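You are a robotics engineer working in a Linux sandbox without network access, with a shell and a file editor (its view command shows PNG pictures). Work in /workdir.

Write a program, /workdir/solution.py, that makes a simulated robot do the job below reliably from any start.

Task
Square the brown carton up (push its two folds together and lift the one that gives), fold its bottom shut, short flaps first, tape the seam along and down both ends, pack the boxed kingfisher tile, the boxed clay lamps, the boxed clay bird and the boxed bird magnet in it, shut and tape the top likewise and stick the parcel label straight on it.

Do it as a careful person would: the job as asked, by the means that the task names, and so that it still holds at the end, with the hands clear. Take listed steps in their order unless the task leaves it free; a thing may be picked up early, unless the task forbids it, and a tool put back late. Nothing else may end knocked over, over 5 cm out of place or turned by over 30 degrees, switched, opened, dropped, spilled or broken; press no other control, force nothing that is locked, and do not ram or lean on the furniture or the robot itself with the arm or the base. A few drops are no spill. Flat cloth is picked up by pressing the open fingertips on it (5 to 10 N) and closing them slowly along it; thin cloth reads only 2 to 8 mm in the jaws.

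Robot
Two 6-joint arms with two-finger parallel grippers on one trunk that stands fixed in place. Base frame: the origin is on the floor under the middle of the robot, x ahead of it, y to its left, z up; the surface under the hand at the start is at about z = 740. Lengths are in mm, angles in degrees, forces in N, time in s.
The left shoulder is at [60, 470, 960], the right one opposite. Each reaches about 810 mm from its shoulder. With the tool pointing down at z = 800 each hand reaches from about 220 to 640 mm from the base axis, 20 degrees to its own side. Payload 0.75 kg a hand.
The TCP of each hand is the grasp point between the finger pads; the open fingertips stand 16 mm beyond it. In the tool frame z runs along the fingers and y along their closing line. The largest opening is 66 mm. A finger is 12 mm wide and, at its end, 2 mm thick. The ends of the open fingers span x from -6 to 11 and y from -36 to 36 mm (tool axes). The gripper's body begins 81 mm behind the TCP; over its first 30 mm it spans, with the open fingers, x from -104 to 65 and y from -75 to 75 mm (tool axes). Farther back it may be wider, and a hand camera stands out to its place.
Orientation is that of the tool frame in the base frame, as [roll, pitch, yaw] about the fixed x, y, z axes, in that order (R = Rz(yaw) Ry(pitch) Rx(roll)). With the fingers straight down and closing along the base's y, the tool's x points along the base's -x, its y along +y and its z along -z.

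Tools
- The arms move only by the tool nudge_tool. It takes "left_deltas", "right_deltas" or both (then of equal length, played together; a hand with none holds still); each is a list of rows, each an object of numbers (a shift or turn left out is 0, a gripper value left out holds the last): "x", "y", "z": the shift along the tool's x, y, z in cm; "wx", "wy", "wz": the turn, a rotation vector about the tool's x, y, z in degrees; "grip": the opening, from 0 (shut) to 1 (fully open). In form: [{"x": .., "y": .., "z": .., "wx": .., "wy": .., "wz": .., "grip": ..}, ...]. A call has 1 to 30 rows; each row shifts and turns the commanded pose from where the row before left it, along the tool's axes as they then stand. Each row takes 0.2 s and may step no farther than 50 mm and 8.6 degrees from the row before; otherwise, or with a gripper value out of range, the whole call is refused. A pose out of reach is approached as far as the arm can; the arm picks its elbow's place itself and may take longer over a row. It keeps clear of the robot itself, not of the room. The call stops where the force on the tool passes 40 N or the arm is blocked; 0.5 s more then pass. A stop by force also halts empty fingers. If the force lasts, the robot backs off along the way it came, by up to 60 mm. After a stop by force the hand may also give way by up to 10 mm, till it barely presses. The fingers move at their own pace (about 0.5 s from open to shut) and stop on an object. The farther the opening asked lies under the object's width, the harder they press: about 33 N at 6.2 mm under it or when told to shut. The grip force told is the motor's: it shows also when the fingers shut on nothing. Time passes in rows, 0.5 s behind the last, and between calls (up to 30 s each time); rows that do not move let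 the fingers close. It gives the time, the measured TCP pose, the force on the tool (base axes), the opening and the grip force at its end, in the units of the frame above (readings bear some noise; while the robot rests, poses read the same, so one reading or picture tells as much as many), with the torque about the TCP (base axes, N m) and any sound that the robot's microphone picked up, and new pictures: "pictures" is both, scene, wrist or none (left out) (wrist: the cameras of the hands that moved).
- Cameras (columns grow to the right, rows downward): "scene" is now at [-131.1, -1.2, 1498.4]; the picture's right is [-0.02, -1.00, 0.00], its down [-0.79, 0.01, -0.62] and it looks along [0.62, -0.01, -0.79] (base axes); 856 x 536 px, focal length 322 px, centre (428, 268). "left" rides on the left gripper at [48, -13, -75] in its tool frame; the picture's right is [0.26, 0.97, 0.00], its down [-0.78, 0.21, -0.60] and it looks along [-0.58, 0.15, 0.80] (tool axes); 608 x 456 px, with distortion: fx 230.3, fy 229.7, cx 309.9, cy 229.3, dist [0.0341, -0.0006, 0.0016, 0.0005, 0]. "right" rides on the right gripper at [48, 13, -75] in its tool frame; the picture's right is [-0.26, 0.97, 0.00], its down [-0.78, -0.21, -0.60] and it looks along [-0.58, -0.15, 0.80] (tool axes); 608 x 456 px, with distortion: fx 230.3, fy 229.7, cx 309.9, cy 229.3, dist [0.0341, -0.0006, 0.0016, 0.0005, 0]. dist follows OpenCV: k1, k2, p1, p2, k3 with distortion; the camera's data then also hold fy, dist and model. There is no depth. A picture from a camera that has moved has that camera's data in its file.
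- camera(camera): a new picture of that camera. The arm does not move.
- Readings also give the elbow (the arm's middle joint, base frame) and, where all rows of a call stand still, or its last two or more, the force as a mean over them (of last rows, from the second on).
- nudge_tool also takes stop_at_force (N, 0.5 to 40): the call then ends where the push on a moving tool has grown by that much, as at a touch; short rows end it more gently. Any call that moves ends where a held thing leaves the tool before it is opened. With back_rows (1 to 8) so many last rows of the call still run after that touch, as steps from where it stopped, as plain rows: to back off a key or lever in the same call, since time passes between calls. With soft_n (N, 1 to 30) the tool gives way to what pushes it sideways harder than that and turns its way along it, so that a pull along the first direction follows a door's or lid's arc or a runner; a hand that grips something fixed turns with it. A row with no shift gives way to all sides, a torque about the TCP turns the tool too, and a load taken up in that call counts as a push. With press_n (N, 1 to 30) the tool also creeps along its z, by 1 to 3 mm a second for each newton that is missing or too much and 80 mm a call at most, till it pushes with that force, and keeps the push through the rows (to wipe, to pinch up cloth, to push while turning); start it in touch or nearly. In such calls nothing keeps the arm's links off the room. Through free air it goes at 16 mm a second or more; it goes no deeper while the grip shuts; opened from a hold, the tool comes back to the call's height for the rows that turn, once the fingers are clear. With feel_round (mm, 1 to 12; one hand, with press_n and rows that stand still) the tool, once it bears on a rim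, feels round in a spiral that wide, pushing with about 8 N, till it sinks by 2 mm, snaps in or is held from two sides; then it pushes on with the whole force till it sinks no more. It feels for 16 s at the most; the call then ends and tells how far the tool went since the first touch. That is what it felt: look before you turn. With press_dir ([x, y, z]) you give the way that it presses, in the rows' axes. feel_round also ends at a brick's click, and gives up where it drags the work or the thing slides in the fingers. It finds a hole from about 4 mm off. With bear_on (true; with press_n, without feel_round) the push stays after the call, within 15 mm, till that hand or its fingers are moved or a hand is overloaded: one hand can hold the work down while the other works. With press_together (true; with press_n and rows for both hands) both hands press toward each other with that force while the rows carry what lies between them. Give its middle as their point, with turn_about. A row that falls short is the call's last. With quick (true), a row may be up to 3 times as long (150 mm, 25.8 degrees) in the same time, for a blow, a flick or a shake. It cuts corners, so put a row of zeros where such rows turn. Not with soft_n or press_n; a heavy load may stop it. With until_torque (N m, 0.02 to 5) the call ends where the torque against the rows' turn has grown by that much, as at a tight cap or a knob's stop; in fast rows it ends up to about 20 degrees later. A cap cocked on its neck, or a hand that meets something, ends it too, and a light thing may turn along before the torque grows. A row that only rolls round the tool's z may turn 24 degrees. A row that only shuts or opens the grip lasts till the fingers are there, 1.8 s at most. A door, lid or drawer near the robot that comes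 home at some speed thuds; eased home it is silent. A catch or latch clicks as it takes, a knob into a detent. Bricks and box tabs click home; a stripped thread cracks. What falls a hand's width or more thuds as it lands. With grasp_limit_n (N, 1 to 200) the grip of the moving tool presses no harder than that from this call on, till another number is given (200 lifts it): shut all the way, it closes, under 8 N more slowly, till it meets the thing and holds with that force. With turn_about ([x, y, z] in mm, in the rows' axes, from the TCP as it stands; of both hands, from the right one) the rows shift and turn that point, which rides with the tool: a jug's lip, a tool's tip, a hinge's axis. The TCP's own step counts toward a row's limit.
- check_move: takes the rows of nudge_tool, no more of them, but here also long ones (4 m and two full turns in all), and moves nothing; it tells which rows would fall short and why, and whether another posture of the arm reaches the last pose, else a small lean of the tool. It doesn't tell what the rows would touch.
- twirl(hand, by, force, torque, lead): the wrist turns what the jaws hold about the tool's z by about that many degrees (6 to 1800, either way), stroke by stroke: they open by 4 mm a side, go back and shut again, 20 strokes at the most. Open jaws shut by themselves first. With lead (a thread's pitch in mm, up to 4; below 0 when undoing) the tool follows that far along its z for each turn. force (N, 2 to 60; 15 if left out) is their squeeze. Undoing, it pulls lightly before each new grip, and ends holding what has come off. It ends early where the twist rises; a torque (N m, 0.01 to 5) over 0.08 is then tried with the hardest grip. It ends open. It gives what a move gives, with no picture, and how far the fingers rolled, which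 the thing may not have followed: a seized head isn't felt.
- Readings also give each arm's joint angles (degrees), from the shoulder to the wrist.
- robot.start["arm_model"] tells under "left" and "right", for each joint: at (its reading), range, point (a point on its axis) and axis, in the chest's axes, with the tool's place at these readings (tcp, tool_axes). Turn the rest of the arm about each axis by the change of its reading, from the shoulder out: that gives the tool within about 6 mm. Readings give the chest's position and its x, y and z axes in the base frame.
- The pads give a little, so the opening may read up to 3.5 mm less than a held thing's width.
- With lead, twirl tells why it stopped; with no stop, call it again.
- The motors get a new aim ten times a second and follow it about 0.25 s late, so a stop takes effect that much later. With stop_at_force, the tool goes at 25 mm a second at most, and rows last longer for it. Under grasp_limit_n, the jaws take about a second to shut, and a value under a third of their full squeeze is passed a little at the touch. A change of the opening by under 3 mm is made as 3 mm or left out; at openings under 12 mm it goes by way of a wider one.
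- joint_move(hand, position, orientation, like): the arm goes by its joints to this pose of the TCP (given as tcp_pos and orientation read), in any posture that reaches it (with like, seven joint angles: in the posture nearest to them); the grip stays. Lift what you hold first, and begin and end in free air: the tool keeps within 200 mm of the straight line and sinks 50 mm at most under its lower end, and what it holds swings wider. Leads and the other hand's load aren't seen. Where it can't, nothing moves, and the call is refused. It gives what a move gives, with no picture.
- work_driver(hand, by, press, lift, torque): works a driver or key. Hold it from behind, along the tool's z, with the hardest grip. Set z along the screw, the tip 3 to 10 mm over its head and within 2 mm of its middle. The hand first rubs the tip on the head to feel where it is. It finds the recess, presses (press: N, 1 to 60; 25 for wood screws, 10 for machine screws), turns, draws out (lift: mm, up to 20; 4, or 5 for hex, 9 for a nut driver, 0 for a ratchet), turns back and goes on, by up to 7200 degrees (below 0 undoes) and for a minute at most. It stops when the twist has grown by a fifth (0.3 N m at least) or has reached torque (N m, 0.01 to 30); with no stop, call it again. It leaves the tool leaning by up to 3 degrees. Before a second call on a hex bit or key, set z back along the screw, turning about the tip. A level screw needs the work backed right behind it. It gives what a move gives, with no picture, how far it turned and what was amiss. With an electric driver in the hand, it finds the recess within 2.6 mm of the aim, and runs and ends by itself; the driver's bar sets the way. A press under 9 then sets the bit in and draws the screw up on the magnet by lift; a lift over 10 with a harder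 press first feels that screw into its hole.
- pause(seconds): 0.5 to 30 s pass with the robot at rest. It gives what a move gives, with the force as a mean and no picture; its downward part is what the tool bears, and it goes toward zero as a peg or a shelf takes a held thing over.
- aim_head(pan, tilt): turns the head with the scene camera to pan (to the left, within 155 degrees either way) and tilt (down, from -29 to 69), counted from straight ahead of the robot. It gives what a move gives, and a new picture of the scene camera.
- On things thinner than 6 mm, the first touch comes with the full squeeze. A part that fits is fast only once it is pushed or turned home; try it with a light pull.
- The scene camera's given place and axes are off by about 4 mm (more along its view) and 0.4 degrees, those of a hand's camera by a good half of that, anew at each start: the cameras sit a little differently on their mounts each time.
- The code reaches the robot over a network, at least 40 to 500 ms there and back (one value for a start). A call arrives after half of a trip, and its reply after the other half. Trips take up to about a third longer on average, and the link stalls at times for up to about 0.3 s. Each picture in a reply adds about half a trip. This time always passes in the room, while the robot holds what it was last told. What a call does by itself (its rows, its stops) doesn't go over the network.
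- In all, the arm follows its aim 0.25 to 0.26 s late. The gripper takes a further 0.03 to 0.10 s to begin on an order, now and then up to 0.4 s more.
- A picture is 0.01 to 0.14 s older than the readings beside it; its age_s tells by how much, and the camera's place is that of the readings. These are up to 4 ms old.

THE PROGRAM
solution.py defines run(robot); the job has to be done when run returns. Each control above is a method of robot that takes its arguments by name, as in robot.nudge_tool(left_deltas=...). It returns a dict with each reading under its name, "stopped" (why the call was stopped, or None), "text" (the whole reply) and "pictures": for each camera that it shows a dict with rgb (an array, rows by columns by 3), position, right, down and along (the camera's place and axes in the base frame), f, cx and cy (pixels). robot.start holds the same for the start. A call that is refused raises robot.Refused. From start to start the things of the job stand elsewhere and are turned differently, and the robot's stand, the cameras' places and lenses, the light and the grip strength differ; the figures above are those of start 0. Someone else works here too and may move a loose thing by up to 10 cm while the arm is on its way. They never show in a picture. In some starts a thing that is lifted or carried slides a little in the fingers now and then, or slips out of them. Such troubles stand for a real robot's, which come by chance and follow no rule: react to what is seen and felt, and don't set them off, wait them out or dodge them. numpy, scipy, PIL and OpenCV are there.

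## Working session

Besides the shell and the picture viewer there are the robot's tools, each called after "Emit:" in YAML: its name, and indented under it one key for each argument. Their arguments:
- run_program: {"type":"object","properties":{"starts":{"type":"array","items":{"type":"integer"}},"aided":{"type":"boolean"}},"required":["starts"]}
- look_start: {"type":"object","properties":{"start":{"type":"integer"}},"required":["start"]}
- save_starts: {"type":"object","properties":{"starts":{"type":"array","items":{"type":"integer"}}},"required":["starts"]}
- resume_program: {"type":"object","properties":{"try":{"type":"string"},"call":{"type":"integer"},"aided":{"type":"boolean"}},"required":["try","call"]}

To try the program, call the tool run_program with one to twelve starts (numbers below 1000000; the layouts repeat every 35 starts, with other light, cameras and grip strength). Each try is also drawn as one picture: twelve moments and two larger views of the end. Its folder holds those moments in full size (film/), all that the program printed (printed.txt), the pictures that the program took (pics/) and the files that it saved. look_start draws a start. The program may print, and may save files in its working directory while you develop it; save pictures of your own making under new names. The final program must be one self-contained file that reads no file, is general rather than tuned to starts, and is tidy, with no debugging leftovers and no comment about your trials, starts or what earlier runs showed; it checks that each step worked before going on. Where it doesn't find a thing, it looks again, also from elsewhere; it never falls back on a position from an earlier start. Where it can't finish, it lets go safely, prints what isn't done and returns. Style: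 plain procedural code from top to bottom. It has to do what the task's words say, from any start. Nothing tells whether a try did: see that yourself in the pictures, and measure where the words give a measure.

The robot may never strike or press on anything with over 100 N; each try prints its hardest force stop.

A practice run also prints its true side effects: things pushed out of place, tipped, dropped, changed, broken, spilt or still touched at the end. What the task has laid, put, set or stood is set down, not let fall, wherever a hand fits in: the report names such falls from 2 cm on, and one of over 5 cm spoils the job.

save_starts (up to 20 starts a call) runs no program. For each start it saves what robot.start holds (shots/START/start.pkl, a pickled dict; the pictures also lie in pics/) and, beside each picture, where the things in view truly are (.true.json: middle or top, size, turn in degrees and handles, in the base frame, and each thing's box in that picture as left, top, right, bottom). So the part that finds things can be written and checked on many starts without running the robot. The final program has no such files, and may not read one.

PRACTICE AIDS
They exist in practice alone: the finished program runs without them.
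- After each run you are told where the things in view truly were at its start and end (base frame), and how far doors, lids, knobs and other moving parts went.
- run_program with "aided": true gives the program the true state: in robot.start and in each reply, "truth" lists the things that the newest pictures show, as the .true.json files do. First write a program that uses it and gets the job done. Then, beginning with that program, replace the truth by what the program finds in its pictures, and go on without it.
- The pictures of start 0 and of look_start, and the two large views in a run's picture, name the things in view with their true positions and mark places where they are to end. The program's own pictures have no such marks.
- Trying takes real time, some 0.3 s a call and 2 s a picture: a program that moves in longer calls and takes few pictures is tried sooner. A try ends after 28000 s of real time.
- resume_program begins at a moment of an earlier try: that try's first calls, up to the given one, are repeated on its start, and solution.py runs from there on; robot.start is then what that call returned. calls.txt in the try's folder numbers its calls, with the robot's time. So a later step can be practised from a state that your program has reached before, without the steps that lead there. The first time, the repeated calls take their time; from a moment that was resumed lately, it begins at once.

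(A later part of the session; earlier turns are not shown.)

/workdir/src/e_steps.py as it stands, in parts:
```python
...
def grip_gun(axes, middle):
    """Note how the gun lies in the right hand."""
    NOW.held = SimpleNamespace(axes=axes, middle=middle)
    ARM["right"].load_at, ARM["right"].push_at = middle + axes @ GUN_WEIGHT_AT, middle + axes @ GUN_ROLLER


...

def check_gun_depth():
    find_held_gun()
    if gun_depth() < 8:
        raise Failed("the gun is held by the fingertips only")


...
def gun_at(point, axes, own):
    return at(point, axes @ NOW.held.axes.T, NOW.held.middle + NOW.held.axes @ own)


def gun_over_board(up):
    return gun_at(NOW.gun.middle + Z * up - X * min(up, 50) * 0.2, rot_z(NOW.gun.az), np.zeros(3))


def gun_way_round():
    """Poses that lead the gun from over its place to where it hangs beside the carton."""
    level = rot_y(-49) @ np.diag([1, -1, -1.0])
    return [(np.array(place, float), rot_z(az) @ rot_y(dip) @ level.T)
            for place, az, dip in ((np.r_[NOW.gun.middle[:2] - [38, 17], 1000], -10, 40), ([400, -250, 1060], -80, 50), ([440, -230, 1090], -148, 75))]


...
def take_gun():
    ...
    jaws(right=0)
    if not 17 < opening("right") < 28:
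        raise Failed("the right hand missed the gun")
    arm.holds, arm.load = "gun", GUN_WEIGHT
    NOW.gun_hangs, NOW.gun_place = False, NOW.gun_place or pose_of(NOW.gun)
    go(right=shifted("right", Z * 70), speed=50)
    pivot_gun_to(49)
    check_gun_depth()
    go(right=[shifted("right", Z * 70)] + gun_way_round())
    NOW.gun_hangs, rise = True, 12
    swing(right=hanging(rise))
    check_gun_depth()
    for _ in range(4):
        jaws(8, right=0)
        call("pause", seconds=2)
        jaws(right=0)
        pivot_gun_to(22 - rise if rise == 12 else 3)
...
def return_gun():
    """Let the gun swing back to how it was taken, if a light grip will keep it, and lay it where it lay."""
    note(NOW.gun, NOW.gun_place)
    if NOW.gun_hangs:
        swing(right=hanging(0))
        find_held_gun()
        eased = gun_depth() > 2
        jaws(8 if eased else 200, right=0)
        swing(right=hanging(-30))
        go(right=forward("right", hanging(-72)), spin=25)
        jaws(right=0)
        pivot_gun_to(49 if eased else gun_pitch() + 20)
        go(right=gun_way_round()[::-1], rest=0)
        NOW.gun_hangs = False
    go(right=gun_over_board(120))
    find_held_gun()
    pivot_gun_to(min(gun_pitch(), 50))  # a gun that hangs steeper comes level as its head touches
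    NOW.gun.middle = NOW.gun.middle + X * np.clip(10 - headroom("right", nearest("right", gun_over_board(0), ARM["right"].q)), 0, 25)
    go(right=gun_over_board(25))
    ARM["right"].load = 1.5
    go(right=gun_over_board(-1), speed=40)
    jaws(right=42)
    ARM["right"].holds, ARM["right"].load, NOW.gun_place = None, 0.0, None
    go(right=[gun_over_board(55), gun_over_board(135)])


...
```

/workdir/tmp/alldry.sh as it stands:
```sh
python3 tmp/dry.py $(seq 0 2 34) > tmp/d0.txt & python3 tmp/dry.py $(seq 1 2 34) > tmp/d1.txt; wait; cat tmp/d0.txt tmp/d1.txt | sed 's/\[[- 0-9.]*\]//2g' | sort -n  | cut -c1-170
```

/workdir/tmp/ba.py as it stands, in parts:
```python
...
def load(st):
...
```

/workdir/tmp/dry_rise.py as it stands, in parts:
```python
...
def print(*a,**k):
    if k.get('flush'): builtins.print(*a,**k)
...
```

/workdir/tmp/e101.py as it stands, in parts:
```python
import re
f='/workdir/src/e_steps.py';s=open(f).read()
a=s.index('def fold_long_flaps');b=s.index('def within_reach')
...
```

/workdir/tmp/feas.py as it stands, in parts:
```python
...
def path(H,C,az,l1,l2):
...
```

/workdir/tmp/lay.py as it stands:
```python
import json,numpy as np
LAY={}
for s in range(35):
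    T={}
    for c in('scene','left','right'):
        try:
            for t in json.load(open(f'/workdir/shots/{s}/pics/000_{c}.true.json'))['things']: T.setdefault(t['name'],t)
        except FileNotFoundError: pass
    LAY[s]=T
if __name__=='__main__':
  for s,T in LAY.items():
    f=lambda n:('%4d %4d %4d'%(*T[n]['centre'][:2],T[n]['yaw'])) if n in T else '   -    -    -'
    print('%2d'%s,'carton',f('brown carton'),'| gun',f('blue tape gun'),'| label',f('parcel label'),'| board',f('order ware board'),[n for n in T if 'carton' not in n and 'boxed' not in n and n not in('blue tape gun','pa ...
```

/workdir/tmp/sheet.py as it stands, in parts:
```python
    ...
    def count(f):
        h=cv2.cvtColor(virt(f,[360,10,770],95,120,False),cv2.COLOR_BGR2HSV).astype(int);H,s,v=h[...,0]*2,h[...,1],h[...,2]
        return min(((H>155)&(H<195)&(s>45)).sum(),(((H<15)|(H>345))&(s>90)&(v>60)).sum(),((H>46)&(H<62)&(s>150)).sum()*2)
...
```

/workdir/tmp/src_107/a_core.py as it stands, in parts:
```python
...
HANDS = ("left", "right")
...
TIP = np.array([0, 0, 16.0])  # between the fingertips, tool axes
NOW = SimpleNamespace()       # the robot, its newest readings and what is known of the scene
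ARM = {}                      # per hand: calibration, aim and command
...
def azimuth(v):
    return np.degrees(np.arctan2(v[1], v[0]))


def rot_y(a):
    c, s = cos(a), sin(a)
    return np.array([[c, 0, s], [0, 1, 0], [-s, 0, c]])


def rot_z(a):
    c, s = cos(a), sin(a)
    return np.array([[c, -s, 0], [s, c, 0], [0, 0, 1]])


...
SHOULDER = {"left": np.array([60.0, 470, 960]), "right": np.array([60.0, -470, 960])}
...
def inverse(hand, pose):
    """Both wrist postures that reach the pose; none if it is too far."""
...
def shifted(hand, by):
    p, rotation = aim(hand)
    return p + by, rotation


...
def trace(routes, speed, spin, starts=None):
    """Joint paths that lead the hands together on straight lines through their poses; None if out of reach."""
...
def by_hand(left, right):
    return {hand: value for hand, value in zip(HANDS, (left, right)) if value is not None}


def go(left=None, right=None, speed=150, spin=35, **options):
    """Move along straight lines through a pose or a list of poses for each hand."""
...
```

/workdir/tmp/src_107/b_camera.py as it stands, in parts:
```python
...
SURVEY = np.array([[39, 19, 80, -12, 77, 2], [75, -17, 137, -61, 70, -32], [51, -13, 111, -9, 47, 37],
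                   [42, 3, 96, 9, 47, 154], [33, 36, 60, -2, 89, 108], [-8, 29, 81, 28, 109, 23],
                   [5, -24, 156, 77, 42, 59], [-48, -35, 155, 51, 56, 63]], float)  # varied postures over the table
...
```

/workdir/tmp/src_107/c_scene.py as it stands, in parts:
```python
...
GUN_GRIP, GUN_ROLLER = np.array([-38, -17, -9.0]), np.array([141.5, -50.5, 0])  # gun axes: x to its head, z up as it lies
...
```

```bash
cd /workdir && grep -n "^def trace" -A24 src/a_core.py; grep -n "^def nearest" -A8 src/a_core.py; grep -n "^def shifted" -A4 src/a_core.py; grep -n "^def swing" -A16 src/a_core.py; cat > tmp/gl.py <<'E'
import sys,glob,pickle;sys.path.insert(0,'/workdir/tmp')
from lay import LAY
for f in sorted(glob.glob('/workdir/src/*.py')): exec(compile(open(f).read(),f,'exec'))
np.set_printoptions(precision=0,suppress=True,linewidth=200)
for h in HANDS: ARM[h]=SimpleNamespace(q=SURVEY[-1].copy(),adrift=False,holds=None,push=np.zeros(3),load=0,push_at=TIP,offset=np.zeros(6))
def setup(s,daz=0,d=(0,0,0)):
    t=LAY[s]['parcel label'];NOW.gun=SimpleNamespace(middle=np.array(t['centre'])+rot_z(t['yaw']+90)@[0,133,-46]+d,az=t['yaw']+90+daz)
    axes=rot_y(-47)@np.diag([1,-1,-1.0]);grip_gun(axes,-axes@GUN_GRIP)
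    ARM['right'].q=[q for q in inverse('right',gun_over_board(120)) if q[4]>0][0]
def mv(poses,speed=150):
    p=trace(by_hand(None,poses),speed,35)
    if p is None: return None
    ARM['right'].q=p['right'][-1];return np.array(p['right'])
if __name__=='__main__':
  for daz,d in((0,(0,0,0)),(10,(12,6,0))):
    setup(8,daz,d);print(NOW.gun.middle,NOW.gun.az,ARM['right'].q)
    for poses in (gun_over_board(55),gun_over_board(0),gun_over_board(70)):
        p=mv(poses);print(None if p is None else p[-1])
    if not daz: print(mv([shifted('right',Z*70)]+gun_way_round())[:8])
E
python tmp/gl.py; python - <<'E'
import pickle,numpy as np
np.set_printoptions(precision=0,suppress=True,linewidth=200)
f=open('/workdir/runs/108_start1058/states.pkl','rb');S=[]
try:
    while 1:S.append(pickle.load(f))
except EOFError:pass
print(len(S),type(S[0]),list(S[0])[:12] if isinstance(S[0],dict) else len(S[0]))
E
cat dev/graft.py | cut -c1-200
```

```text
277:def trace(routes, speed, spin, starts=None):
278-    """Joint paths that lead the hands together on straight lines through their poses; None if out of reach."""
279-    routes = {h: r if isinstance(r, list) else [r] for h, r in routes.items()}
280-    paths = {h: [starts[h] if starts else ARM[h].q] for h in routes}
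281-    for k in range(max(map(len, routes.values()))):
282-        legs = {}
283-        for h, route in routes.items():
284-            (p, rotation), goal = forward(h, paths[h][-1]), route[min(k, len(route) - 1)]
285-            legs[h] = p, rotation, goal[0] - p, turn_of(rotation.T @ goal[1])
286-        count = max(1, int(np.ceil(5 * max(max(np.linalg.norm(s) / speed, np.linalg.norm(w) / spin) for _, _, s, w in legs.values()) - 0.05)))
287-        for h, (p, rotation, s, w) in legs.items():
288-            for share in np.arange(1, count + 1) / count:
289-                q = nearest(h, (p + s * share, rotation @ turn(w * share)), paths[h][-1])
290-                if margin(q) < min(0, margin(paths[h][0])):
291-                    return None
292-                paths[h].append(q)
293-    return {h: path[1:] for h, path in paths.items()}
294-
295-
296-def by_hand(left, right):
297-    return {hand: value for hand, value in zip(HANDS, (left, right)) if value is not None}
298-
299-
300-def go(left=None, right=None, speed=150, spin=35, **options):
301-    """Move along straight lines through a pose or a list of poses for each hand."""
141:def nearest(hand, pose, near):
142-    options = [near + wrap(q - near) for q in inverse(hand, pose)]
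143-    return min(options, key=lambda q: np.abs(q - near).sum(), default=None)
144-
145-
146-def margin(q):
147-    return -99 if q is None else np.minimum(q - JOINT_LOW, JOINT_HIGH - q).min()
148-
149-
221:def shifted(hand, by):
222-    p, rotation = aim(hand)
223-    return p + by, rotation
224-
225-
377:def swing(left=None, right=None, **options):
378-    """Move by the joints through free air. Rows cannot pass a straight wrist, so a short joint move does."""
379-    goals = by_hand(left, right)
380-    for hand in goals:
381-        if ARM[hand].adrift:
382-            anchor(hand, ARM[hand].q)
383-    straight = {h: ARM[h].q + (q - ARM[h].q) * ARM[h].q[4] / (ARM[h].q[4] - q[4]) for h, q in goals.items() if ARM[h].q[4] * q[4] < 0}
384-    if straight:
385-        bend = {hand: np.eye(6)[4] * 13 * np.sign(goals[hand][4]) for hand in straight}
386-        glide({h: straight[h] - bend[h] if h in straight else (ARM[h].q + q) / 2 for h, q in goals.items()}, **options)
387-        for hand in straight:
388-            anchor(hand, straight[hand] + bend[hand])
389-    glide(goals, **options)
390-
391-
392-def balls(hand, q, width):
393-    """Middles and radii of balls that cover fingers, gripper and forearm."""
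[ 487. -354.  781.] 5.0 [  20.   -0.  141. -122.   12.  -47.]
[  20.   14.  143. -154.   24.  -14.]
[  19.   27.  139. -162.   34.   -6.]
[  20.   10.  142. -150.   21.  -18.]
[[  20.    5.  142. -141.   17.  -28.]
 [  20.    1.  141. -125.   13.  -44.]
 [  20.   -4.  139. -100.   11.  -70.]
 [  19.   -5.  133.  -41.   16. -126.]
 [  19.   -5.  127.  -22.   27. -144.]
 [  19.   -4.  120.  -14.   38. -149.]
 [  18.   -2.  113.  -10.   49. -152.]
 [  17.    1.  105.   -7.   60. -153.]]
[ 499. -348.  781.] 15.0 [ 13.   2. 138. 167.   7.  11.]
None
None
None
321 <class 'tuple'> 3
def graft(robot,state):
    begin(robot,state);NOW.read={k:v for k,v in robot.start.items() if k not in('pictures','truth')}
    for h in HANDS: rebase(h)
```

```bash
cd /workdir && cat > tmp/gl2.py <<'E'
import sys;sys.path.insert(0,'/workdir/tmp')
from gl import *
import gl
NEW='bearing' in open('/workdir/src/e_steps.py').read()
out=[]
for s in range(35):
    if 'parcel label' not in LAY[s]: continue
    r=[]
    for daz,d in((0,(0,0,0)),(10,(12,6,0)),(18,(0,-15,0))):
        try: setup(s,daz,d)
        except IndexError: r.append('X0');continue
        P=[ARM['right'].q[None]];G=gun_over_board
        for f in (lambda:mv(G(55)),lambda:mv([G(35),G(0)],45),lambda:mv(shifted('right',Z*70),50),lambda:mv([G(140) if NEW else shifted('right',Z*70)]+gun_way_round()),lambda:mv(gun_way_round()[::-1]),lambda:mv(G(120)),lambda:mv([G(55),G(25)] if NEW else G(25)),lambda:mv(G(-1),40),lambda:mv([G(55),G(135)])):
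            p=f()
            if p is None: P=None;break
            P.append(p)
        if P is None: r.append('X');continue
        P=np.vstack(P);r.append('%.0f/%.0f/%.0f'%(np.abs(P[:,4]).min(),np.abs(np.diff(P,axis=0)).max(),min(map(margin,P))))
    out.append('%d: %s'%(s,' '.join(r)))
print(' | '.join(out))
E
echo "before (min wrist bend / max step / margin)"; python tmp/gl2.py
python - <<'E'
p='/workdir/src/e_steps.py';s=open(p).read()
def sub(a,b):
    global s
    assert s.count(a)==1,a
    s=s.replace(a,b)
sub('''def gun_over_board(up):
    return gun_at(NOW.gun.middle + Z * up - X * min(up, 50) * 0.2, rot_z(NOW.gun.az), np.zeros(3))
''','''def gun_over_board(up):
    """The hand keeps to the right of the forearm's line, the more so the higher it is, or the wrist would come straight."""
    bearing = azimuth(NOW.gun.middle - SHOULDER["right"])
    az = min(NOW.gun.az, bearing - np.interp(up, [55, 120], [8, 22]))
    return gun_at(NOW.gun.middle + Z * up - X * min(up, 50) * 0.2, rot_z(az), np.zeros(3))
''')
sub('go(right=[shifted("right", Z * 70)] + gun_way_round())','go(right=[gun_over_board(140)] + gun_way_round())')
sub('    go(right=gun_over_board(25))\n','    go(right=[gun_over_board(55), gun_over_board(25)])\n')
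open(p,'w').write(s)
E
echo after; python tmp/gl2.py
```

```text
before (min wrist bend / max step / margin)
0: 26/29/30 15/48/26 X | 1: 34/21/34 24/31/34 14/46/19 | 2: 35/17/34 26/22/34 18/34/34 | 3: 27/27/34 16/40/28 5/90/4 | 4: 25/34/27 13/59/16 X | 5: 25/33/28 13/57/19 X | 6: 28/30/24 18/46/24 X | 7: 31/23/34 21/35/34 10/58/15 | 8: 10/70/13 X X | 9: 42/16/34 36/20/34 28/27/34 | 10: 38/16/34 29/20/34 21/29/34 | 11: 37/21/30 28/27/30 18/43/28 | 12: 27/28/30 17/44/30 5/89/5 | 13: 30/25/31 20/37/31 9/66/12 | 14: 32/20/34 22/25/34 13/43/26 | 15: 32/24/34 21/32/32 10/62/10 | 16: 26/28/31 16/46/29 X | 17: 28/28/32 17/41/23 5/95/1 | 18: 36/18/34 27/25/34 18/35/34 | 19: 32/26/26 22/37/26 10/75/9 | 20: 23/34/30 11/57/13 X | 21: 32/24/31 22/35/31 11/58/15 | 22: 27/27/32 16/44/31 5/90/5 | 23: 31/25/31 21/36/31 10/62/13 | 24: 35/20/34 25/26/34 15/43/21 | 25: 40/16/34 32/21/34 23/28/34 | 26: 36/17/34 27/25/34 18/34/34 | 27: 28/22/34 17/37/30 7/68/7 | 28: 22/37/24 10/67/15 X | 29: 28/27/29 18/41/29 7/80/7 | 30: 37/15/31 29/21/32 21/27/34 | 31: 27/29/32 16/48/24 X | 32: 23/32/34 12/50/20 X | 33: 28/28/32 17/44/28 6/88/4 | 34: 29/24/34 18/34/34 8/61/11
after
0: 27/29/30 20/32/26 17/33/9 | 1: 35/21/34 25/31/34 21/32/19 | 2: 35/17/34 27/22/34 20/27/34 | 3: 27/27/34 19/32/28 17/32/9 | 4: 25/34/27 21/34/16 20/34/6 | 5: 25/33/28 20/33/19 18/34/8 | 6: 28/30/24 23/34/24 20/35/6 | 7: 31/23/34 22/32/34 18/32/15 | 8: 19/34/13 17/34/9 18/35/8 | 9: 42/16/34 36/20/34 29/27/34 | 10: 38/16/34 29/20/34 23/27/34 | 11: 37/21/30 28/27/30 22/33/28 | 12: 28/28/30 20/32/30 17/33/9 | 13: 30/25/31 22/32/31 17/33/12 | 14: 32/20/34 23/25/34 17/27/26 | 15: 32/24/34 24/28/32 20/32/10 | 16: 27/28/31 19/32/29 16/33/9 | 17: 29/28/32 23/32/23 20/32/7 | 18: 36/18/34 27/25/34 20/31/34 | 19: 32/26/26 25/34/26 21/34/9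 | 20: 25/32/30 20/32/13 20/33/7 | 21: 32/24/31 23/32/31 18/33/15 | 22: 27/27/32 19/32/31 16/32/10 | 23: 31/25/31 22/32/31 18/33/13 | 24: 35/20/34 26/26/34 22/28/21 | 25: 40/16/34 32/21/34 24/28/34 | 26: 36/17/34 27/25/34 20/27/34 | 27: 28/22/34 21/28/30 17/28/8 | 28: 23/34/24 18/34/15 17/35/8 | 29: 29/27/29 21/32/29 17/33/9 | 30: 37/15/31 29/21/32 21/26/34 | 31: 27/29/32 21/33/24 18/33/8 | 32: 24/32/34 18/32/20 17/33/9 | 33: 28/28/32 21/33/28 18/33/8 | 34: 29/24/34 20/27/34 16/28/11
```

```bash
cd /workdir && python - <<'E'
p='/workdir/src/e_steps.py';s=open(p).read()
a='''    check_gun_depth()
    go(right=[gun_over_board(140)] + gun_way_round())
'''
b='''    way = [gun_over_board(140)] + gun_way_round()
    check_gun_depth()
    go(right=way)
'''
assert s.count(a)==1
open(p,'w').write(s.replace(a,b))
E
python tmp/build.py solution.py && python tmp/lint.py solution.py; diff tmp/solution_107.py solution.py; TURN=1 timeout 500 sh tmp/alldry.sh | grep -E 'FAIL|tape' | cut -c1-150; cat tmp/d0.txt tmp/d1.txt | wc -l; cp solution.py tmp/solution_109.py; rm -rf tmp/src_109; cp -r src tmp/src_109
```

```text
2354 lines
unused globals {'pack'}
longest 165 prints ['print("The", hand, "hand could not be cleared:", reason)', 'print("Stopped:", reason)', 'print("Not done:", ", ".join(NOW.flaws + undone))'] False
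1822c1822,1825
<     return gun_at(NOW.gun.middle + Z * up - X * min(up, 50) * 0.2, rot_z(NOW.gun.az), np.zeros(3))
---
>     """The hand keeps to the right of the forearm's line, the more so the higher it is, or the wrist would come straight."""
>     bearing = azimuth(NOW.gun.middle - SHOULDER["right"])
>     az = min(NOW.gun.az, bearing - np.interp(up, [55, 120], [8, 22]))
>     return gun_at(NOW.gun.middle + Z * up - X * min(up, 50) * 0.2, rot_z(az), np.zeros(3))
1860a1864
>     way = [gun_over_board(140)] + gun_way_round()
1862c1866
<     go(right=[shifted("right", Z * 70)] + gun_way_round())
---
>     go(right=way)
1896c1900
<     go(right=gun_over_board(25))
---
>     go(right=[gun_over_board(55), gun_over_board(25)])
34
```

Emit:
run_program:
  starts: [1050,1051,1093,1053,1056,1057,1062,1063,1064,1066,1067,1069]

```text
start 1050: the program ran to its end; ended at 1119 s after 695 calls; force stops 0; side effects: none; picture: runs/109_start1050/film.png
truly, at the start (base frame, mm): brown carton middle [466.0, 71.0, 742.0], turned -82.0 degrees; boxed kingfisher tile middle [572.0, 309.0, 765.0], turned 146.0 degrees; brown carton inside top [422.0, 64.0, 818.0], turned -82.0 degrees; boxed clay lamps middle [358.0, 320.0, 767.0], turned 78.0 degrees; boxed clay bird middle [467.0, 449.0, 770.0], turned 152.0 degrees; boxed bird magnet middle [559.0, 403.0, 763.0], turned 101.0 degrees; parcel label middle [482.0, -431.0, 827.0], turned -93.0 degrees; brown carton back bottom flap middle [399.0, -90.0, 751.0], turned to 0.0 degrees (shut 90.0, open 0.0); brown carton front bottom flap middle [378.0, 58.0, 742.0], turned to 0.0 degrees (shut 90.0, open 0.0); brown carton left bottom flap middle [378.0, 89.0, 748.0], turned to 0.0 degrees (shut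 90.0, open 0.0); brown carton back wall middle [487.0, -78.0, 751.0], turned to 178.0 degrees (shut 90.0, open 0.0); brown carton left wall middle [462.0, 100.0, 748.0], turned to 2.0 degrees (shut 90.0, open 0.0); brown carton back top flap middle [575.0, -66.0, 751.0], turned to 0.0 degrees (shut 90.0, open 0.0); brown carton front top flap middle [554.0, 83.0, 742.0], turned to 0.0 degrees (shut 90.0, open 0.0); brown carton left top flap middle [546.0, 112.0, 748.0], turned to 0.0 degrees (shut 90.0, open 0.0); order ware board middle [487.0, 341.0, 746.0], turned -93.0 degrees
truly, at the end (base frame, mm): brown carton middle [436.0, 14.0, 792.0], turned -91.0 degrees; parcel label middle [326.0, 7.0, 845.0], turned 2.0 degrees; brown carton right top flap middle [356.0, -55.0, 839.0], turned to 90.0 degrees (shut 90.0, open 0.0); brown carton left top flap middle [361.0, 82.0, 839.0], turned to 90.0 degrees (shut 90.0, open 0.0); brown carton right wall middle [357.0, -93.0, 792.0], turned to 88.3 degrees (shut 90.0, open 0.0); brown carton left wall middle [361.0, 120.0, 792.0], turned to 88.3 degrees (shut 90.0, open 0.0); blue tape gun middle [484.0, -297.0, 781.0], turned -2.0 degrees; order ware board middle [487.0, 341.0, 746.0], turned -93.0 degrees; brown carton back top flap middle [320.0, 12.0, 843.0], turned to 90.3 degrees (shut 90.0, open 0.0); label feeder middle [509.0, -432.0, 789.0], turned -93.0 degrees; packing ware board middle [481.0, -365.0, 746.0], turned -93.0 degrees; brown carton front top flap middle [398.0, 15.0, 843.0], turned to 90.3 degrees (shut 90.0, open 0.0); brown carton back wall middle [282.0, 13.0, 792.0], turned to 91.7 degrees (shut 90.0, open 0.0)
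truly, parts that move: brown carton back bottom flap turns from 90 (shut) to 0 (open) degrees: 0 at the start, -5.1 to 90.3 on the way, 90.1 at the end; brown carton front bottom flap turns from 90 (shut) to 0 (open) degrees: 0 at the start, 0 to 90.3 on the way, 90 at the end; brown carton left bottom flap turns from 90 (shut) to 0 (open) degrees: 0 at the start, 0 to 146.9 on the way, 89.8 at the end; brown carton back wall turns from 90 (shut) to 0 (open) degrees: 178 at the start, 45 to 178 on the way, 91.7 at the end; brown carton left wall turns from 90 (shut) to 0 (open) degrees: 2 at the start, 2 to 135 on the way, 88.3 at the end; brown carton back top flap turns from 90 (shut) to 0 (open) degrees: 0 at the start, -102 to 90.3 on the way, 90.3 at the end; brown carton front top flap turns from 90 (shut) to 0 (open) degrees: 0 at the start, -100 to 90.3 on the way, 90.3 at the end; brown carton left top flap turns from 90 (shut) to 0 (open) degrees: 0 at the start, -76.7 to 147.3 on the way, 90 at the end

start 1051: the program ran to its end; ended at 1108 s after 691 calls; force stops 0; side effects: none; picture: runs/109_start1051/film.png
truly, at the start (base frame, mm): brown carton middle [426.0, 110.0, 742.0], turned -88.0 degrees; boxed kingfisher tile middle [507.0, 516.0, 765.0], turned 157.0 degrees; brown carton inside top [382.0, 109.0, 818.0], turned -88.0 degrees; boxed clay lamps middle [310.0, 370.0, 767.0], turned 96.0 degrees; boxed clay bird middle [347.0, 485.0, 770.0], turned -3.0 degrees; boxed bird magnet middle [396.0, 339.0, 763.0], turned 55.0 degrees; parcel label middle [429.0, -378.0, 827.0], turned -92.0 degrees; brown carton back bottom flap middle [343.0, -43.0, 751.0], turned to 0.0 degrees (shut 90.0, open 0.0); brown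 carton back wall middle [432.0, -40.0, 751.0], turned to 178.0 degrees (shut 90.0, open 0.0); brown carton front bottom flap middle [338.0, 107.0, 742.0], turned to 0.0 degrees (shut 90.0, open 0.0); brown carton left bottom flap middle [340.0, 137.0, 748.0], turned to 0.0 degrees (shut 90.0, open 0.0); order ware board middle [430.0, 384.0, 746.0], turned -88.0 degrees; brown carton left wall middle [425.0, 140.0, 748.0], turned to 2.0 degrees (shut 90.0, open 0.0); brown carton back top flap middle [521.0, -36.0, 751.0], turned to 0.0 degrees (shut 90.0, open 0.0); brown carton front top flap middle [515.0, 114.0, 742.0], turned to 0.0 degrees (shut 90.0, open 0.0); brown carton left top flap middle [510.0, 144.0, 748.0], turned to 0.0 degrees (shut 90.0, open 0.0)
truly, at the end (base frame, mm): brown carton middle [431.0, 16.0, 792.0], turned -90.0 degrees; parcel label middle [320.0, 13.0, 845.0], turned 2.0 degrees; blue tape gun middle [423.0, -246.0, 781.0], turned -2.0 degrees; brown carton right top flap middle [355.0, -53.0, 839.0], turned to 90.0 degrees (shut 90.0, open 0.0); label feeder middle [455.0, -379.0, 789.0], turned -92.0 degrees; brown carton left top flap middle [354.0, 84.0, 839.0], turned to 90.0 degrees (shut 90.0, open 0.0); brown carton right wall middle [355.0, -91.0, 792.0], turned to 89.8 degrees (shut 90.0, open 0.0); brown carton left wall middle [354.0, 123.0, 792.0], turned to 89.8 degrees (shut 90.0, open 0.0); packing ware board middle [427.0, -312.0, 746.0], turned -92.0 degrees; order ware board middle [430.0, 384.0, 746.0], turned -88.0 degrees; brown carton back top flap middle [316.0, 15.0, 843.0], turned to 90.2 degrees (shut 90.0, open 0.0); brown carton front top flap middle [393.0, 16.0, 843.0], turned to 90.3 degrees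 (shut 90.0, open 0.0); brown carton back wall middle [278.0, 15.0, 792.0], turned to 90.2 degrees (shut 90.0, open 0.0)
truly, parts that move: brown carton back bottom flap turns from 90 (shut) to 0 (open) degrees: 0 at the start, -2.5 to 90.3 on the way, 90.1 at the end; brown carton back wall turns from 90 (shut) to 0 (open) degrees: 178 at the start, 45 to 178 on the way, 90.2 at the end; brown carton front bottom flap turns from 90 (shut) to 0 (open) degrees: 0 at the start, -1.5 to 90.3 on the way, 90 at the end; brown carton left bottom flap turns from 90 (shut) to 0 (open) degrees: 0 at the start, -0.8 to 147.3 on the way, 89.7 at the end; brown carton left wall turns from 90 (shut) to 0 (open) degrees: 2 at the start, 2 to 135 on the way, 89.8 at the end; brown carton back top flap turns from 90 (shut) to 0 (open) degrees: 0 at the start, -101.1 to 90.3 on the way, 90.2 at the end; brown carton front top flap turns from 90 (shut) to 0 (open) degrees: 0 at the start, -97 to 90.3 on the way, 90.3 at the end; brown carton left top flap turns from 90 (shut) to 0 (open) degrees: 0 at the start, -76.9 to 147.1 on the way, 90 at the end

start 1093: the program ran to its end; ended at 1132 s after 693 calls; force stops 0; side effects: boxed clay lamps was let fall 3 cm into its place; picture: runs/109_start1093/film.png
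truly, at the start (base frame, mm): brown carton middle [451.0, 1.0, 742.0], turned -80.0 degrees; boxed kingfisher tile middle [507.0, 281.0, 765.0], turned 27.0 degrees; brown carton inside top [407.0, -6.0, 818.0], turned -80.0 degrees; boxed clay lamps middle [326.0, 187.0, 767.0], turned -97.0 degrees; boxed clay bird middle [392.0, 410.0, 770.0], turned 46.0 degrees; boxed bird magnet middle [527.0, 409.0, 763.0], turned 56.0 degrees; parcel label middle [498.0, -486.0, 827.0], turned -85.0 degrees; brown carton front bottom flap middle [363.0, -14.0, 742.0], turned to 0.0 degrees (shut 90.0, open 0.0); brown carton left bottom flap middle [362.0, 16.0, 748.0], turned to 0.0 degrees (shut 90.0, open 0.0); brown carton back bottom flap middle [389.0, -162.0, 751.0], turned to 0.0 degrees (shut 90.0, open 0.0); brown carton left wall middle [445.0, 31.0, 748.0], turned to 2.0 degrees (shut 90.0, open 0.0); brown carton back wall middle [477.0, -146.0, 751.0], turned to 178.0 degrees (shut 90.0, open 0.0); order ware board middle [454.0, 282.0, 746.0], turned -89.0 degrees; brown carton left top flap middle [529.0, 46.0, 748.0], turned to 0.0 degrees (shut 90.0, open 0.0); brown carton front top flap middle [538.0, 17.0, 742.0], turned to 0.0 degrees (shut 90.0, open 0.0); brown carton back top flap middle [564.0, -131.0, 751.0], turned to 0.0 degrees (shut 90.0, open 0.0)
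truly, at the end (base frame, mm): brown carton middle [434.0, 6.0, 792.0], turned -91.0 degrees; parcel label middle [326.0, -4.0, 845.0], turned 1.0 degrees; brown carton right top flap middle [356.0, -63.0, 839.0], turned to 90.0 degrees (shut 90.0, open 0.0); brown carton left top flap middle [359.0, 74.0, 839.0], turned to 90.0 degrees (shut 90.0, open 0.0); brown carton right wall middle [356.0, -102.0, 792.0], turned to 88.9 degrees (shut 90.0, open 0.0); blue tape gun middle [476.0, -357.0, 781.0], turned 5.0 degrees; brown carton left wall middle [358.0, 112.0, 792.0], turned to 88.9 degrees (shut 90.0, open 0.0); order ware board middle [454.0, 282.0, 746.0], turned -89.0 degrees; brown carton back top flap middle [319.0, 4.0, 843.0], turned to 90.2 degrees (shut 90.0, open 0.0); brown carton front top flap middle [396.0, 6.0, 843.0], turned to 90.3 degrees (shut 90.0, open 0.0); packing ware board middle [487.0, -421.0, 746.0], turned -85.0 degrees; label feeder middle [524.0, -484.0, 789.0], turned -85.0 degrees; brown carton back wall middle [280.0, 5.0, 792.0], turned to 91.1 degrees (shut 90.0, open 0.0)
truly, parts that move: brown carton front bottom flap turns from 90 (shut) to 0 (open) degrees: 0 at the start, -2.2 to 90.3 on the way, 90 at the end; brown carton left bottom flap turns from 90 (shut) to 0 (open) degrees: 0 at the start, -2 to 144.5 on the way, 89.7 at the end; brown carton back bottom flap turns from 90 (shut) to 0 (open) degrees: 0 at the start, -3.5 to 90.3 on the way, 90.1 at the end; brown carton left wall turns from 90 (shut) to 0 (open) degrees: 2 at the start, 2 to 135 on the way, 88.9 at the end; brown carton back wall turns from 90 (shut) to 0 (open) degrees: 178 at the start, 45 to 178 on the way, 91.1 at the end; brown carton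 left top flap turns from 90 (shut) to 0 (open) degrees: 0 at the start, -75.8 to 147.2 on the way, 90 at the end; brown carton front top flap turns from 90 (shut) to 0 (open) degrees: 0 at the start, -97.9 to 90.3 on the way, 90.3 at the end; brown carton back top flap turns from 90 (shut) to 0 (open) degrees: 0 at the start, -101.7 to 90.3 on the way, 90.2 at the end

start 1053: the program ran to its end; ended at 1180 s after 699 calls; force stops 0; side effects: none; picture: runs/109_start1053/film.png
truly, at the start (base frame, mm): brown carton middle [482.0, 99.0, 742.0], turned -88.0 degrees; boxed kingfisher tile middle [373.0, 283.0, 765.0], turned -9.0 degrees; brown carton inside top [438.0, 97.0, 818.0], turned -88.0 degrees; boxed clay lamps middle [497.0, 285.0, 767.0], turned -52.0 degrees; boxed clay bird middle [371.0, 422.0, 770.0], turned 17.0 degrees; boxed bird magnet middle [405.0, 505.0, 763.0], turned 129.0 degrees; parcel label middle [479.0, -371.0, 827.0], turned -86.0 degrees; brown carton back bottom flap middle [400.0, -55.0, 751.0], turned to 0.0 degrees (shut 90.0, open 0.0); order ware board middle [484.0, 378.0, 746.0], turned -89.0 degrees; brown carton front bottom flap middle [393.0, 95.0, 742.0], turned to 0.0 degrees (shut 90.0, open 0.0); brown carton left bottom flap middle [396.0, 125.0, 748.0], turned to 0.0 degrees (shut 90.0, open 0.0); brown carton back wall middle [489.0, -51.0, 751.0], turned to 178.0 degrees (shut 90.0, open 0.0); blue tape gun middle [463.0, -239.0, 781.0], turned 4.0 degrees; brown carton left wall middle [481.0, 129.0, 748.0], turned to 2.0 degrees (shut 90.0, open 0.0); brown carton back top flap middle [577.0, -48.0, 751.0], turned to 0.0 degrees (shut 90.0, open 0.0); brown carton front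 top flap middle [571.0, 102.0, 742.0], turned to 0.0 degrees (shut 90.0, open 0.0)
truly, at the end (base frame, mm): brown carton middle [445.0, 14.0, 792.0], turned -91.0 degrees; parcel label middle [335.0, 10.0, 845.0], turned 1.0 degrees; brown carton left top flap middle [369.0, 83.0, 839.0], turned to 90.0 degrees (shut 90.0, open 0.0); brown carton right top flap middle [366.0, -54.0, 839.0], turned to 90.0 degrees (shut 90.0, open 0.0); blue tape gun middle [463.0, -239.0, 781.0], turned 4.0 degrees; brown carton left wall middle [370.0, 121.0, 792.0], turned to 89.3 degrees (shut 90.0, open 0.0); brown carton right wall middle [366.0, -93.0, 792.0], turned to 89.3 degrees (shut 90.0, open 0.0); label feeder middle [505.0, -369.0, 789.0], turned -86.0 degrees; packing ware board middle [469.0, -305.0, 746.0], turned -86.0 degrees; order ware board middle [484.0, 378.0, 746.0], turned -89.0 degrees; brown carton back top flap middle [329.0, 14.0, 843.0], turned to 90.2 degrees (shut 90.0, open 0.0); brown carton front top flap middle [406.0, 14.0, 843.0], turned to 90.3 degrees (shut 90.0, open 0.0); brown carton back wall middle [291.0, 15.0, 792.0], turned to 90.7 degrees (shut 90.0, open 0.0)
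truly, parts that move: brown carton back bottom flap turns from 90 (shut) to 0 (open) degrees: 0 at the start, -0.7 to 90.3 on the way, 90.1 at the end; brown carton front bottom flap turns from 90 (shut) to 0 (open) degrees: 0 at the start, -0.3 to 90.3 on the way, 90 at the end; brown carton left bottom flap turns from 90 (shut) to 0 (open) degrees: 0 at the start, -0.6 to 145.7 on the way, 89.7 at the end; brown carton back wall turns from 90 (shut) to 0 (open) degrees: 178 at the start, 45 to 178 on the way, 90.7 at the end; brown carton left wall turns from 90 (shut) to 0 (open) degrees: 2 at the start, 2 to 135 on the way, 89.3 at the end; brown carton back top flap turns from 90 (shut) to 0 (open) degrees: 0 at the start, -102.6 to 90.3 on the way, 90.2 at the end; brown carton front top flap turns from 90 (shut) to 0 (open) degrees: 0 at the start, -97.1 to 90.3 on the way, 90.3 at the end; brown carton left top flap turns from 90 (shut) to 0 (open) degrees: 0 at the start, -77.2 to 146.3 on the way, 90 at the end

start 1056: the program ran to its end; ended at 351 s after 198 calls; force stops 0; side effects: none; picture: runs/109_start1056/film.png
truly, at the start (base frame, mm): brown carton middle [427.0, -9.0, 742.0], turned -101.0 degrees; boxed kingfisher tile middle [517.0, 422.0, 765.0], turned 169.0 degrees; brown carton inside top [383.0, -1.0, 818.0], turned -101.0 degrees; boxed clay lamps middle [443.0, 202.0, 767.0], turned -110.0 degrees; boxed clay bird middle [303.0, 224.0, 770.0], turned 126.0 degrees; boxed bird magnet middle [530.0, 298.0, 763.0], turned 32.0 degrees; parcel label middle [422.0, -487.0, 827.0], turned -99.0 degrees; brown carton back bottom flap middle [310.0, -139.0, 751.0], turned to 0.0 degrees (shut 90.0, open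 0.0); brown carton back wall middle [398.0, -156.0, 751.0], turned to 178.0 degrees (shut 90.0, open 0.0); brown carton front bottom flap middle [340.0, 8.0, 742.0], turned to 0.0 degrees (shut 90.0, open 0.0); brown carton left bottom flap middle [350.0, 37.0, 748.0], turned to 0.0 degrees (shut 90.0, open 0.0); brown carton back top flap middle [485.0, -174.0, 751.0], turned to 0.0 degrees (shut 90.0, open 0.0); brown carton left wall middle [433.0, 20.0, 748.0], turned to 2.0 degrees (shut 90.0, open 0.0); brown carton front top flap middle [514.0, -27.0, 742.0], turned to 0.0 degrees (shut 90.0, open 0.0); brown carton left top flap middle [516.0, 3.0, 748.0], turned to 0.0 degrees (shut 90.0, open 0.0); blue tape gun middle [436.0, -355.0, 781.0], turned -9.0 degrees
truly, at the end (base frame, mm): brown carton middle [443.0, 38.0, 742.0], turned -104.0 degrees; boxed kingfisher tile middle [517.0, 422.0, 765.0], turned 169.0 degrees; brown carton inside top [399.0, 49.0, 818.0], turned -104.0 degrees; boxed clay lamps middle [444.0, 203.0, 767.0], turned -110.0 degrees; boxed clay bird middle [303.0, 224.0, 770.0], turned 126.0 degrees; boxed bird magnet middle [530.0, 298.0, 763.0], turned 32.0 degrees; parcel label middle [422.0, -487.0, 827.0], turned -99.0 degrees; brown carton back bottom flap middle [329.0, -56.0, 838.0], turned to 0.0 degrees (shut 90.0, open 0.0)
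truly, parts that move: brown carton back bottom flap turns from 90 (shut) to 0 (open) degrees: 0 at the start, 0 to 0 on the way, 0 at the end; brown carton back wall turns from 90 (shut) to 0 (open) degrees: 178 at the start, 89.5 to 178 on the way, 141.9 at the end; brown carton front bottom flap turns from 90 (shut) to 0 (open) degrees: 0 at the start, 0 to 0.1 on the way, 0.1 at the end; brown carton left bottom flap turns from 90 (shut) to 0 (open) degrees: 0 at the start, 0 to 1.4 on the way, 1.4 at the end; brown carton back top flap turns from 90 (shut) to 0 (open) degrees: 0 at the start, 0 to 0 on the way, 0 at the end; brown carton left wall turns from 90 (shut) to 0 (open) degrees: 2 at the start, 2 to 90.5 on the way, 38.1 at the end; brown carton front top flap turns from 90 (shut) to 0 (open) degrees: 0 at the start, 0 to 0.3 on the way, 0.3 at the end; brown carton left top flap turns from 90 (shut) to 0 (open) degrees: 0 at the start, 0 to 0 on the way, 0 at the end
Stopped: a thing was not found
Not done: square the carton up, fold the bottom shut, tape the bottom, turn the carton over, open the top, pack the boxed kingfisher tile, pack the boxed clay lamps, pack the boxed clay bird, pack the boxed bird magnet, fold the top shut, tape the top, stick the label on, look the label over

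start 1057: the program ran to its end; ended at 1406 s after 851 calls; force stops 0; side effects: none; picture: runs/109_start1057/film.png
truly, at the start (base frame, mm): brown carton middle [479.0, 98.0, 742.0], turned -103.0 degrees; boxed kingfisher tile middle [387.0, 498.0, 765.0], turned -99.0 degrees; brown carton inside top [436.0, 108.0, 818.0], turned -103.0 degrees; boxed clay lamps middle [518.0, 531.0, 766.0], turned 93.0 degrees; boxed clay bird middle [389.0, 405.0, 770.0], turned -10.0 degrees; boxed bird magnet middle [573.0, 275.0, 763.0], turned 34.0 degrees; parcel label middle [469.0, -381.0, 827.0], turned -92.0 degrees; brown carton back bottom flap middle [358.0, -27.0, 751.0], turned to 0.0 degrees (shut 90.0, open 0.0); brown carton back wall middle [444.0, -48.0, 751.0], turned to 178.0 degrees (shut 90.0, open 0.0); brown carton front bottom flap middle [393.0, 119.0, 742.0], turned to 0.0 degrees (shut 90.0, open 0.0); brown carton back top flap middle [531.0, -69.0, 751.0], turned to 0.0 degrees (shut 90.0, open 0.0); order ware board middle [482.0, 386.0, 746.0], turned -87.0 degrees; brown carton left bottom flap middle [404.0, 147.0, 748.0], turned to 0.0 degrees (shut 90.0, open 0.0); brown carton left wall middle [486.0, 127.0, 748.0], turned to 2.0 degrees (shut 90.0, open 0.0); blue tape gun middle [468.0, -248.0, 781.0], turned -2.0 degrees; brown carton front top flap middle [566.0, 77.0, 742.0], turned to 0.0 degrees (shut 90.0, open 0.0)
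truly, at the end (base frame, mm): brown carton middle [289.0, 16.0, 792.0], turned 89.0 degrees; parcel label middle [334.0, 14.0, 845.0], turned 1.0 degrees; brown carton left top flap middle [364.0, -52.0, 839.0], turned to 89.9 degrees (shut 90.0, open 0.0); brown carton right top flap middle [368.0, 86.0, 839.0], turned to 89.9 degrees (shut 90.0, open 0.0); blue tape gun middle [459.0, -255.0, 781.0], turned -1.0 degrees; brown carton left wall middle [365.0, -90.0, 792.0], turned to 88.4 degrees (shut 90.0, open 0.0); brown carton right wall middle [368.0, 124.0, 792.0], turned to 88.4 degrees (shut 90.0, open 0.0); label feeder middle [495.0, -382.0, 789.0], turned -92.0 degrees; packing ware board middle [467.0, -315.0, 746.0], turned -92.0 degrees; brown carton front top flap middle [328.0, 16.0, 843.0], turned to 90.2 degrees (shut 90.0, open 0.0); order ware board middle [482.0, 386.0, 746.0], turned -87.0 degrees; brown carton back top flap middle [405.0, 18.0, 843.0], turned to 90.3 degrees (shut 90.0, open 0.0); brown carton back wall middle [443.0, 18.0, 792.0], turned to 91.6 degrees (shut 90.0, open 0.0)
truly, parts that move: brown carton back bottom flap turns from 90 (shut) to 0 (open) degrees: 0 at the start, -0.6 to 90.3 on the way, 90 at the end; brown carton back wall turns from 90 (shut) to 0 (open) degrees: 178 at the start, 45 to 178 on the way, 91.6 at the end; brown carton front bottom flap turns from 90 (shut) to 0 (open) degrees: 0 at the start, 0 to 90.3 on the way, 90.1 at the end; brown carton back top flap turns from 90 (shut) to 0 (open) degrees: 0 at the start, -97.8 to 90.3 on the way, 90.3 at the end; brown carton left bottom flap turns from 90 (shut) to 0 (open) degrees: 0 at the start, -0.6 to 146.8 on the way, 89.7 at the end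; brown carton left wall turns from 90 (shut) to 0 (open) degrees: 2 at the start, 2 to 135 on the way, 88.4 at the end; brown carton front top flap turns from 90 (shut) to 0 (open) degrees: 0 at the start, -93.5 to 90.3 on the way, 90.2 at the end; brown carton left top flap turns from 90 (shut) to 0 (open) degrees: 0 at the start, -75.9 to 145.9 on the way, 89.9 at the end

start 1062: the program ran to its end; ended at 1193 s after 702 calls; force stops 0; side effects: none; picture: runs/109_start1062/film.png
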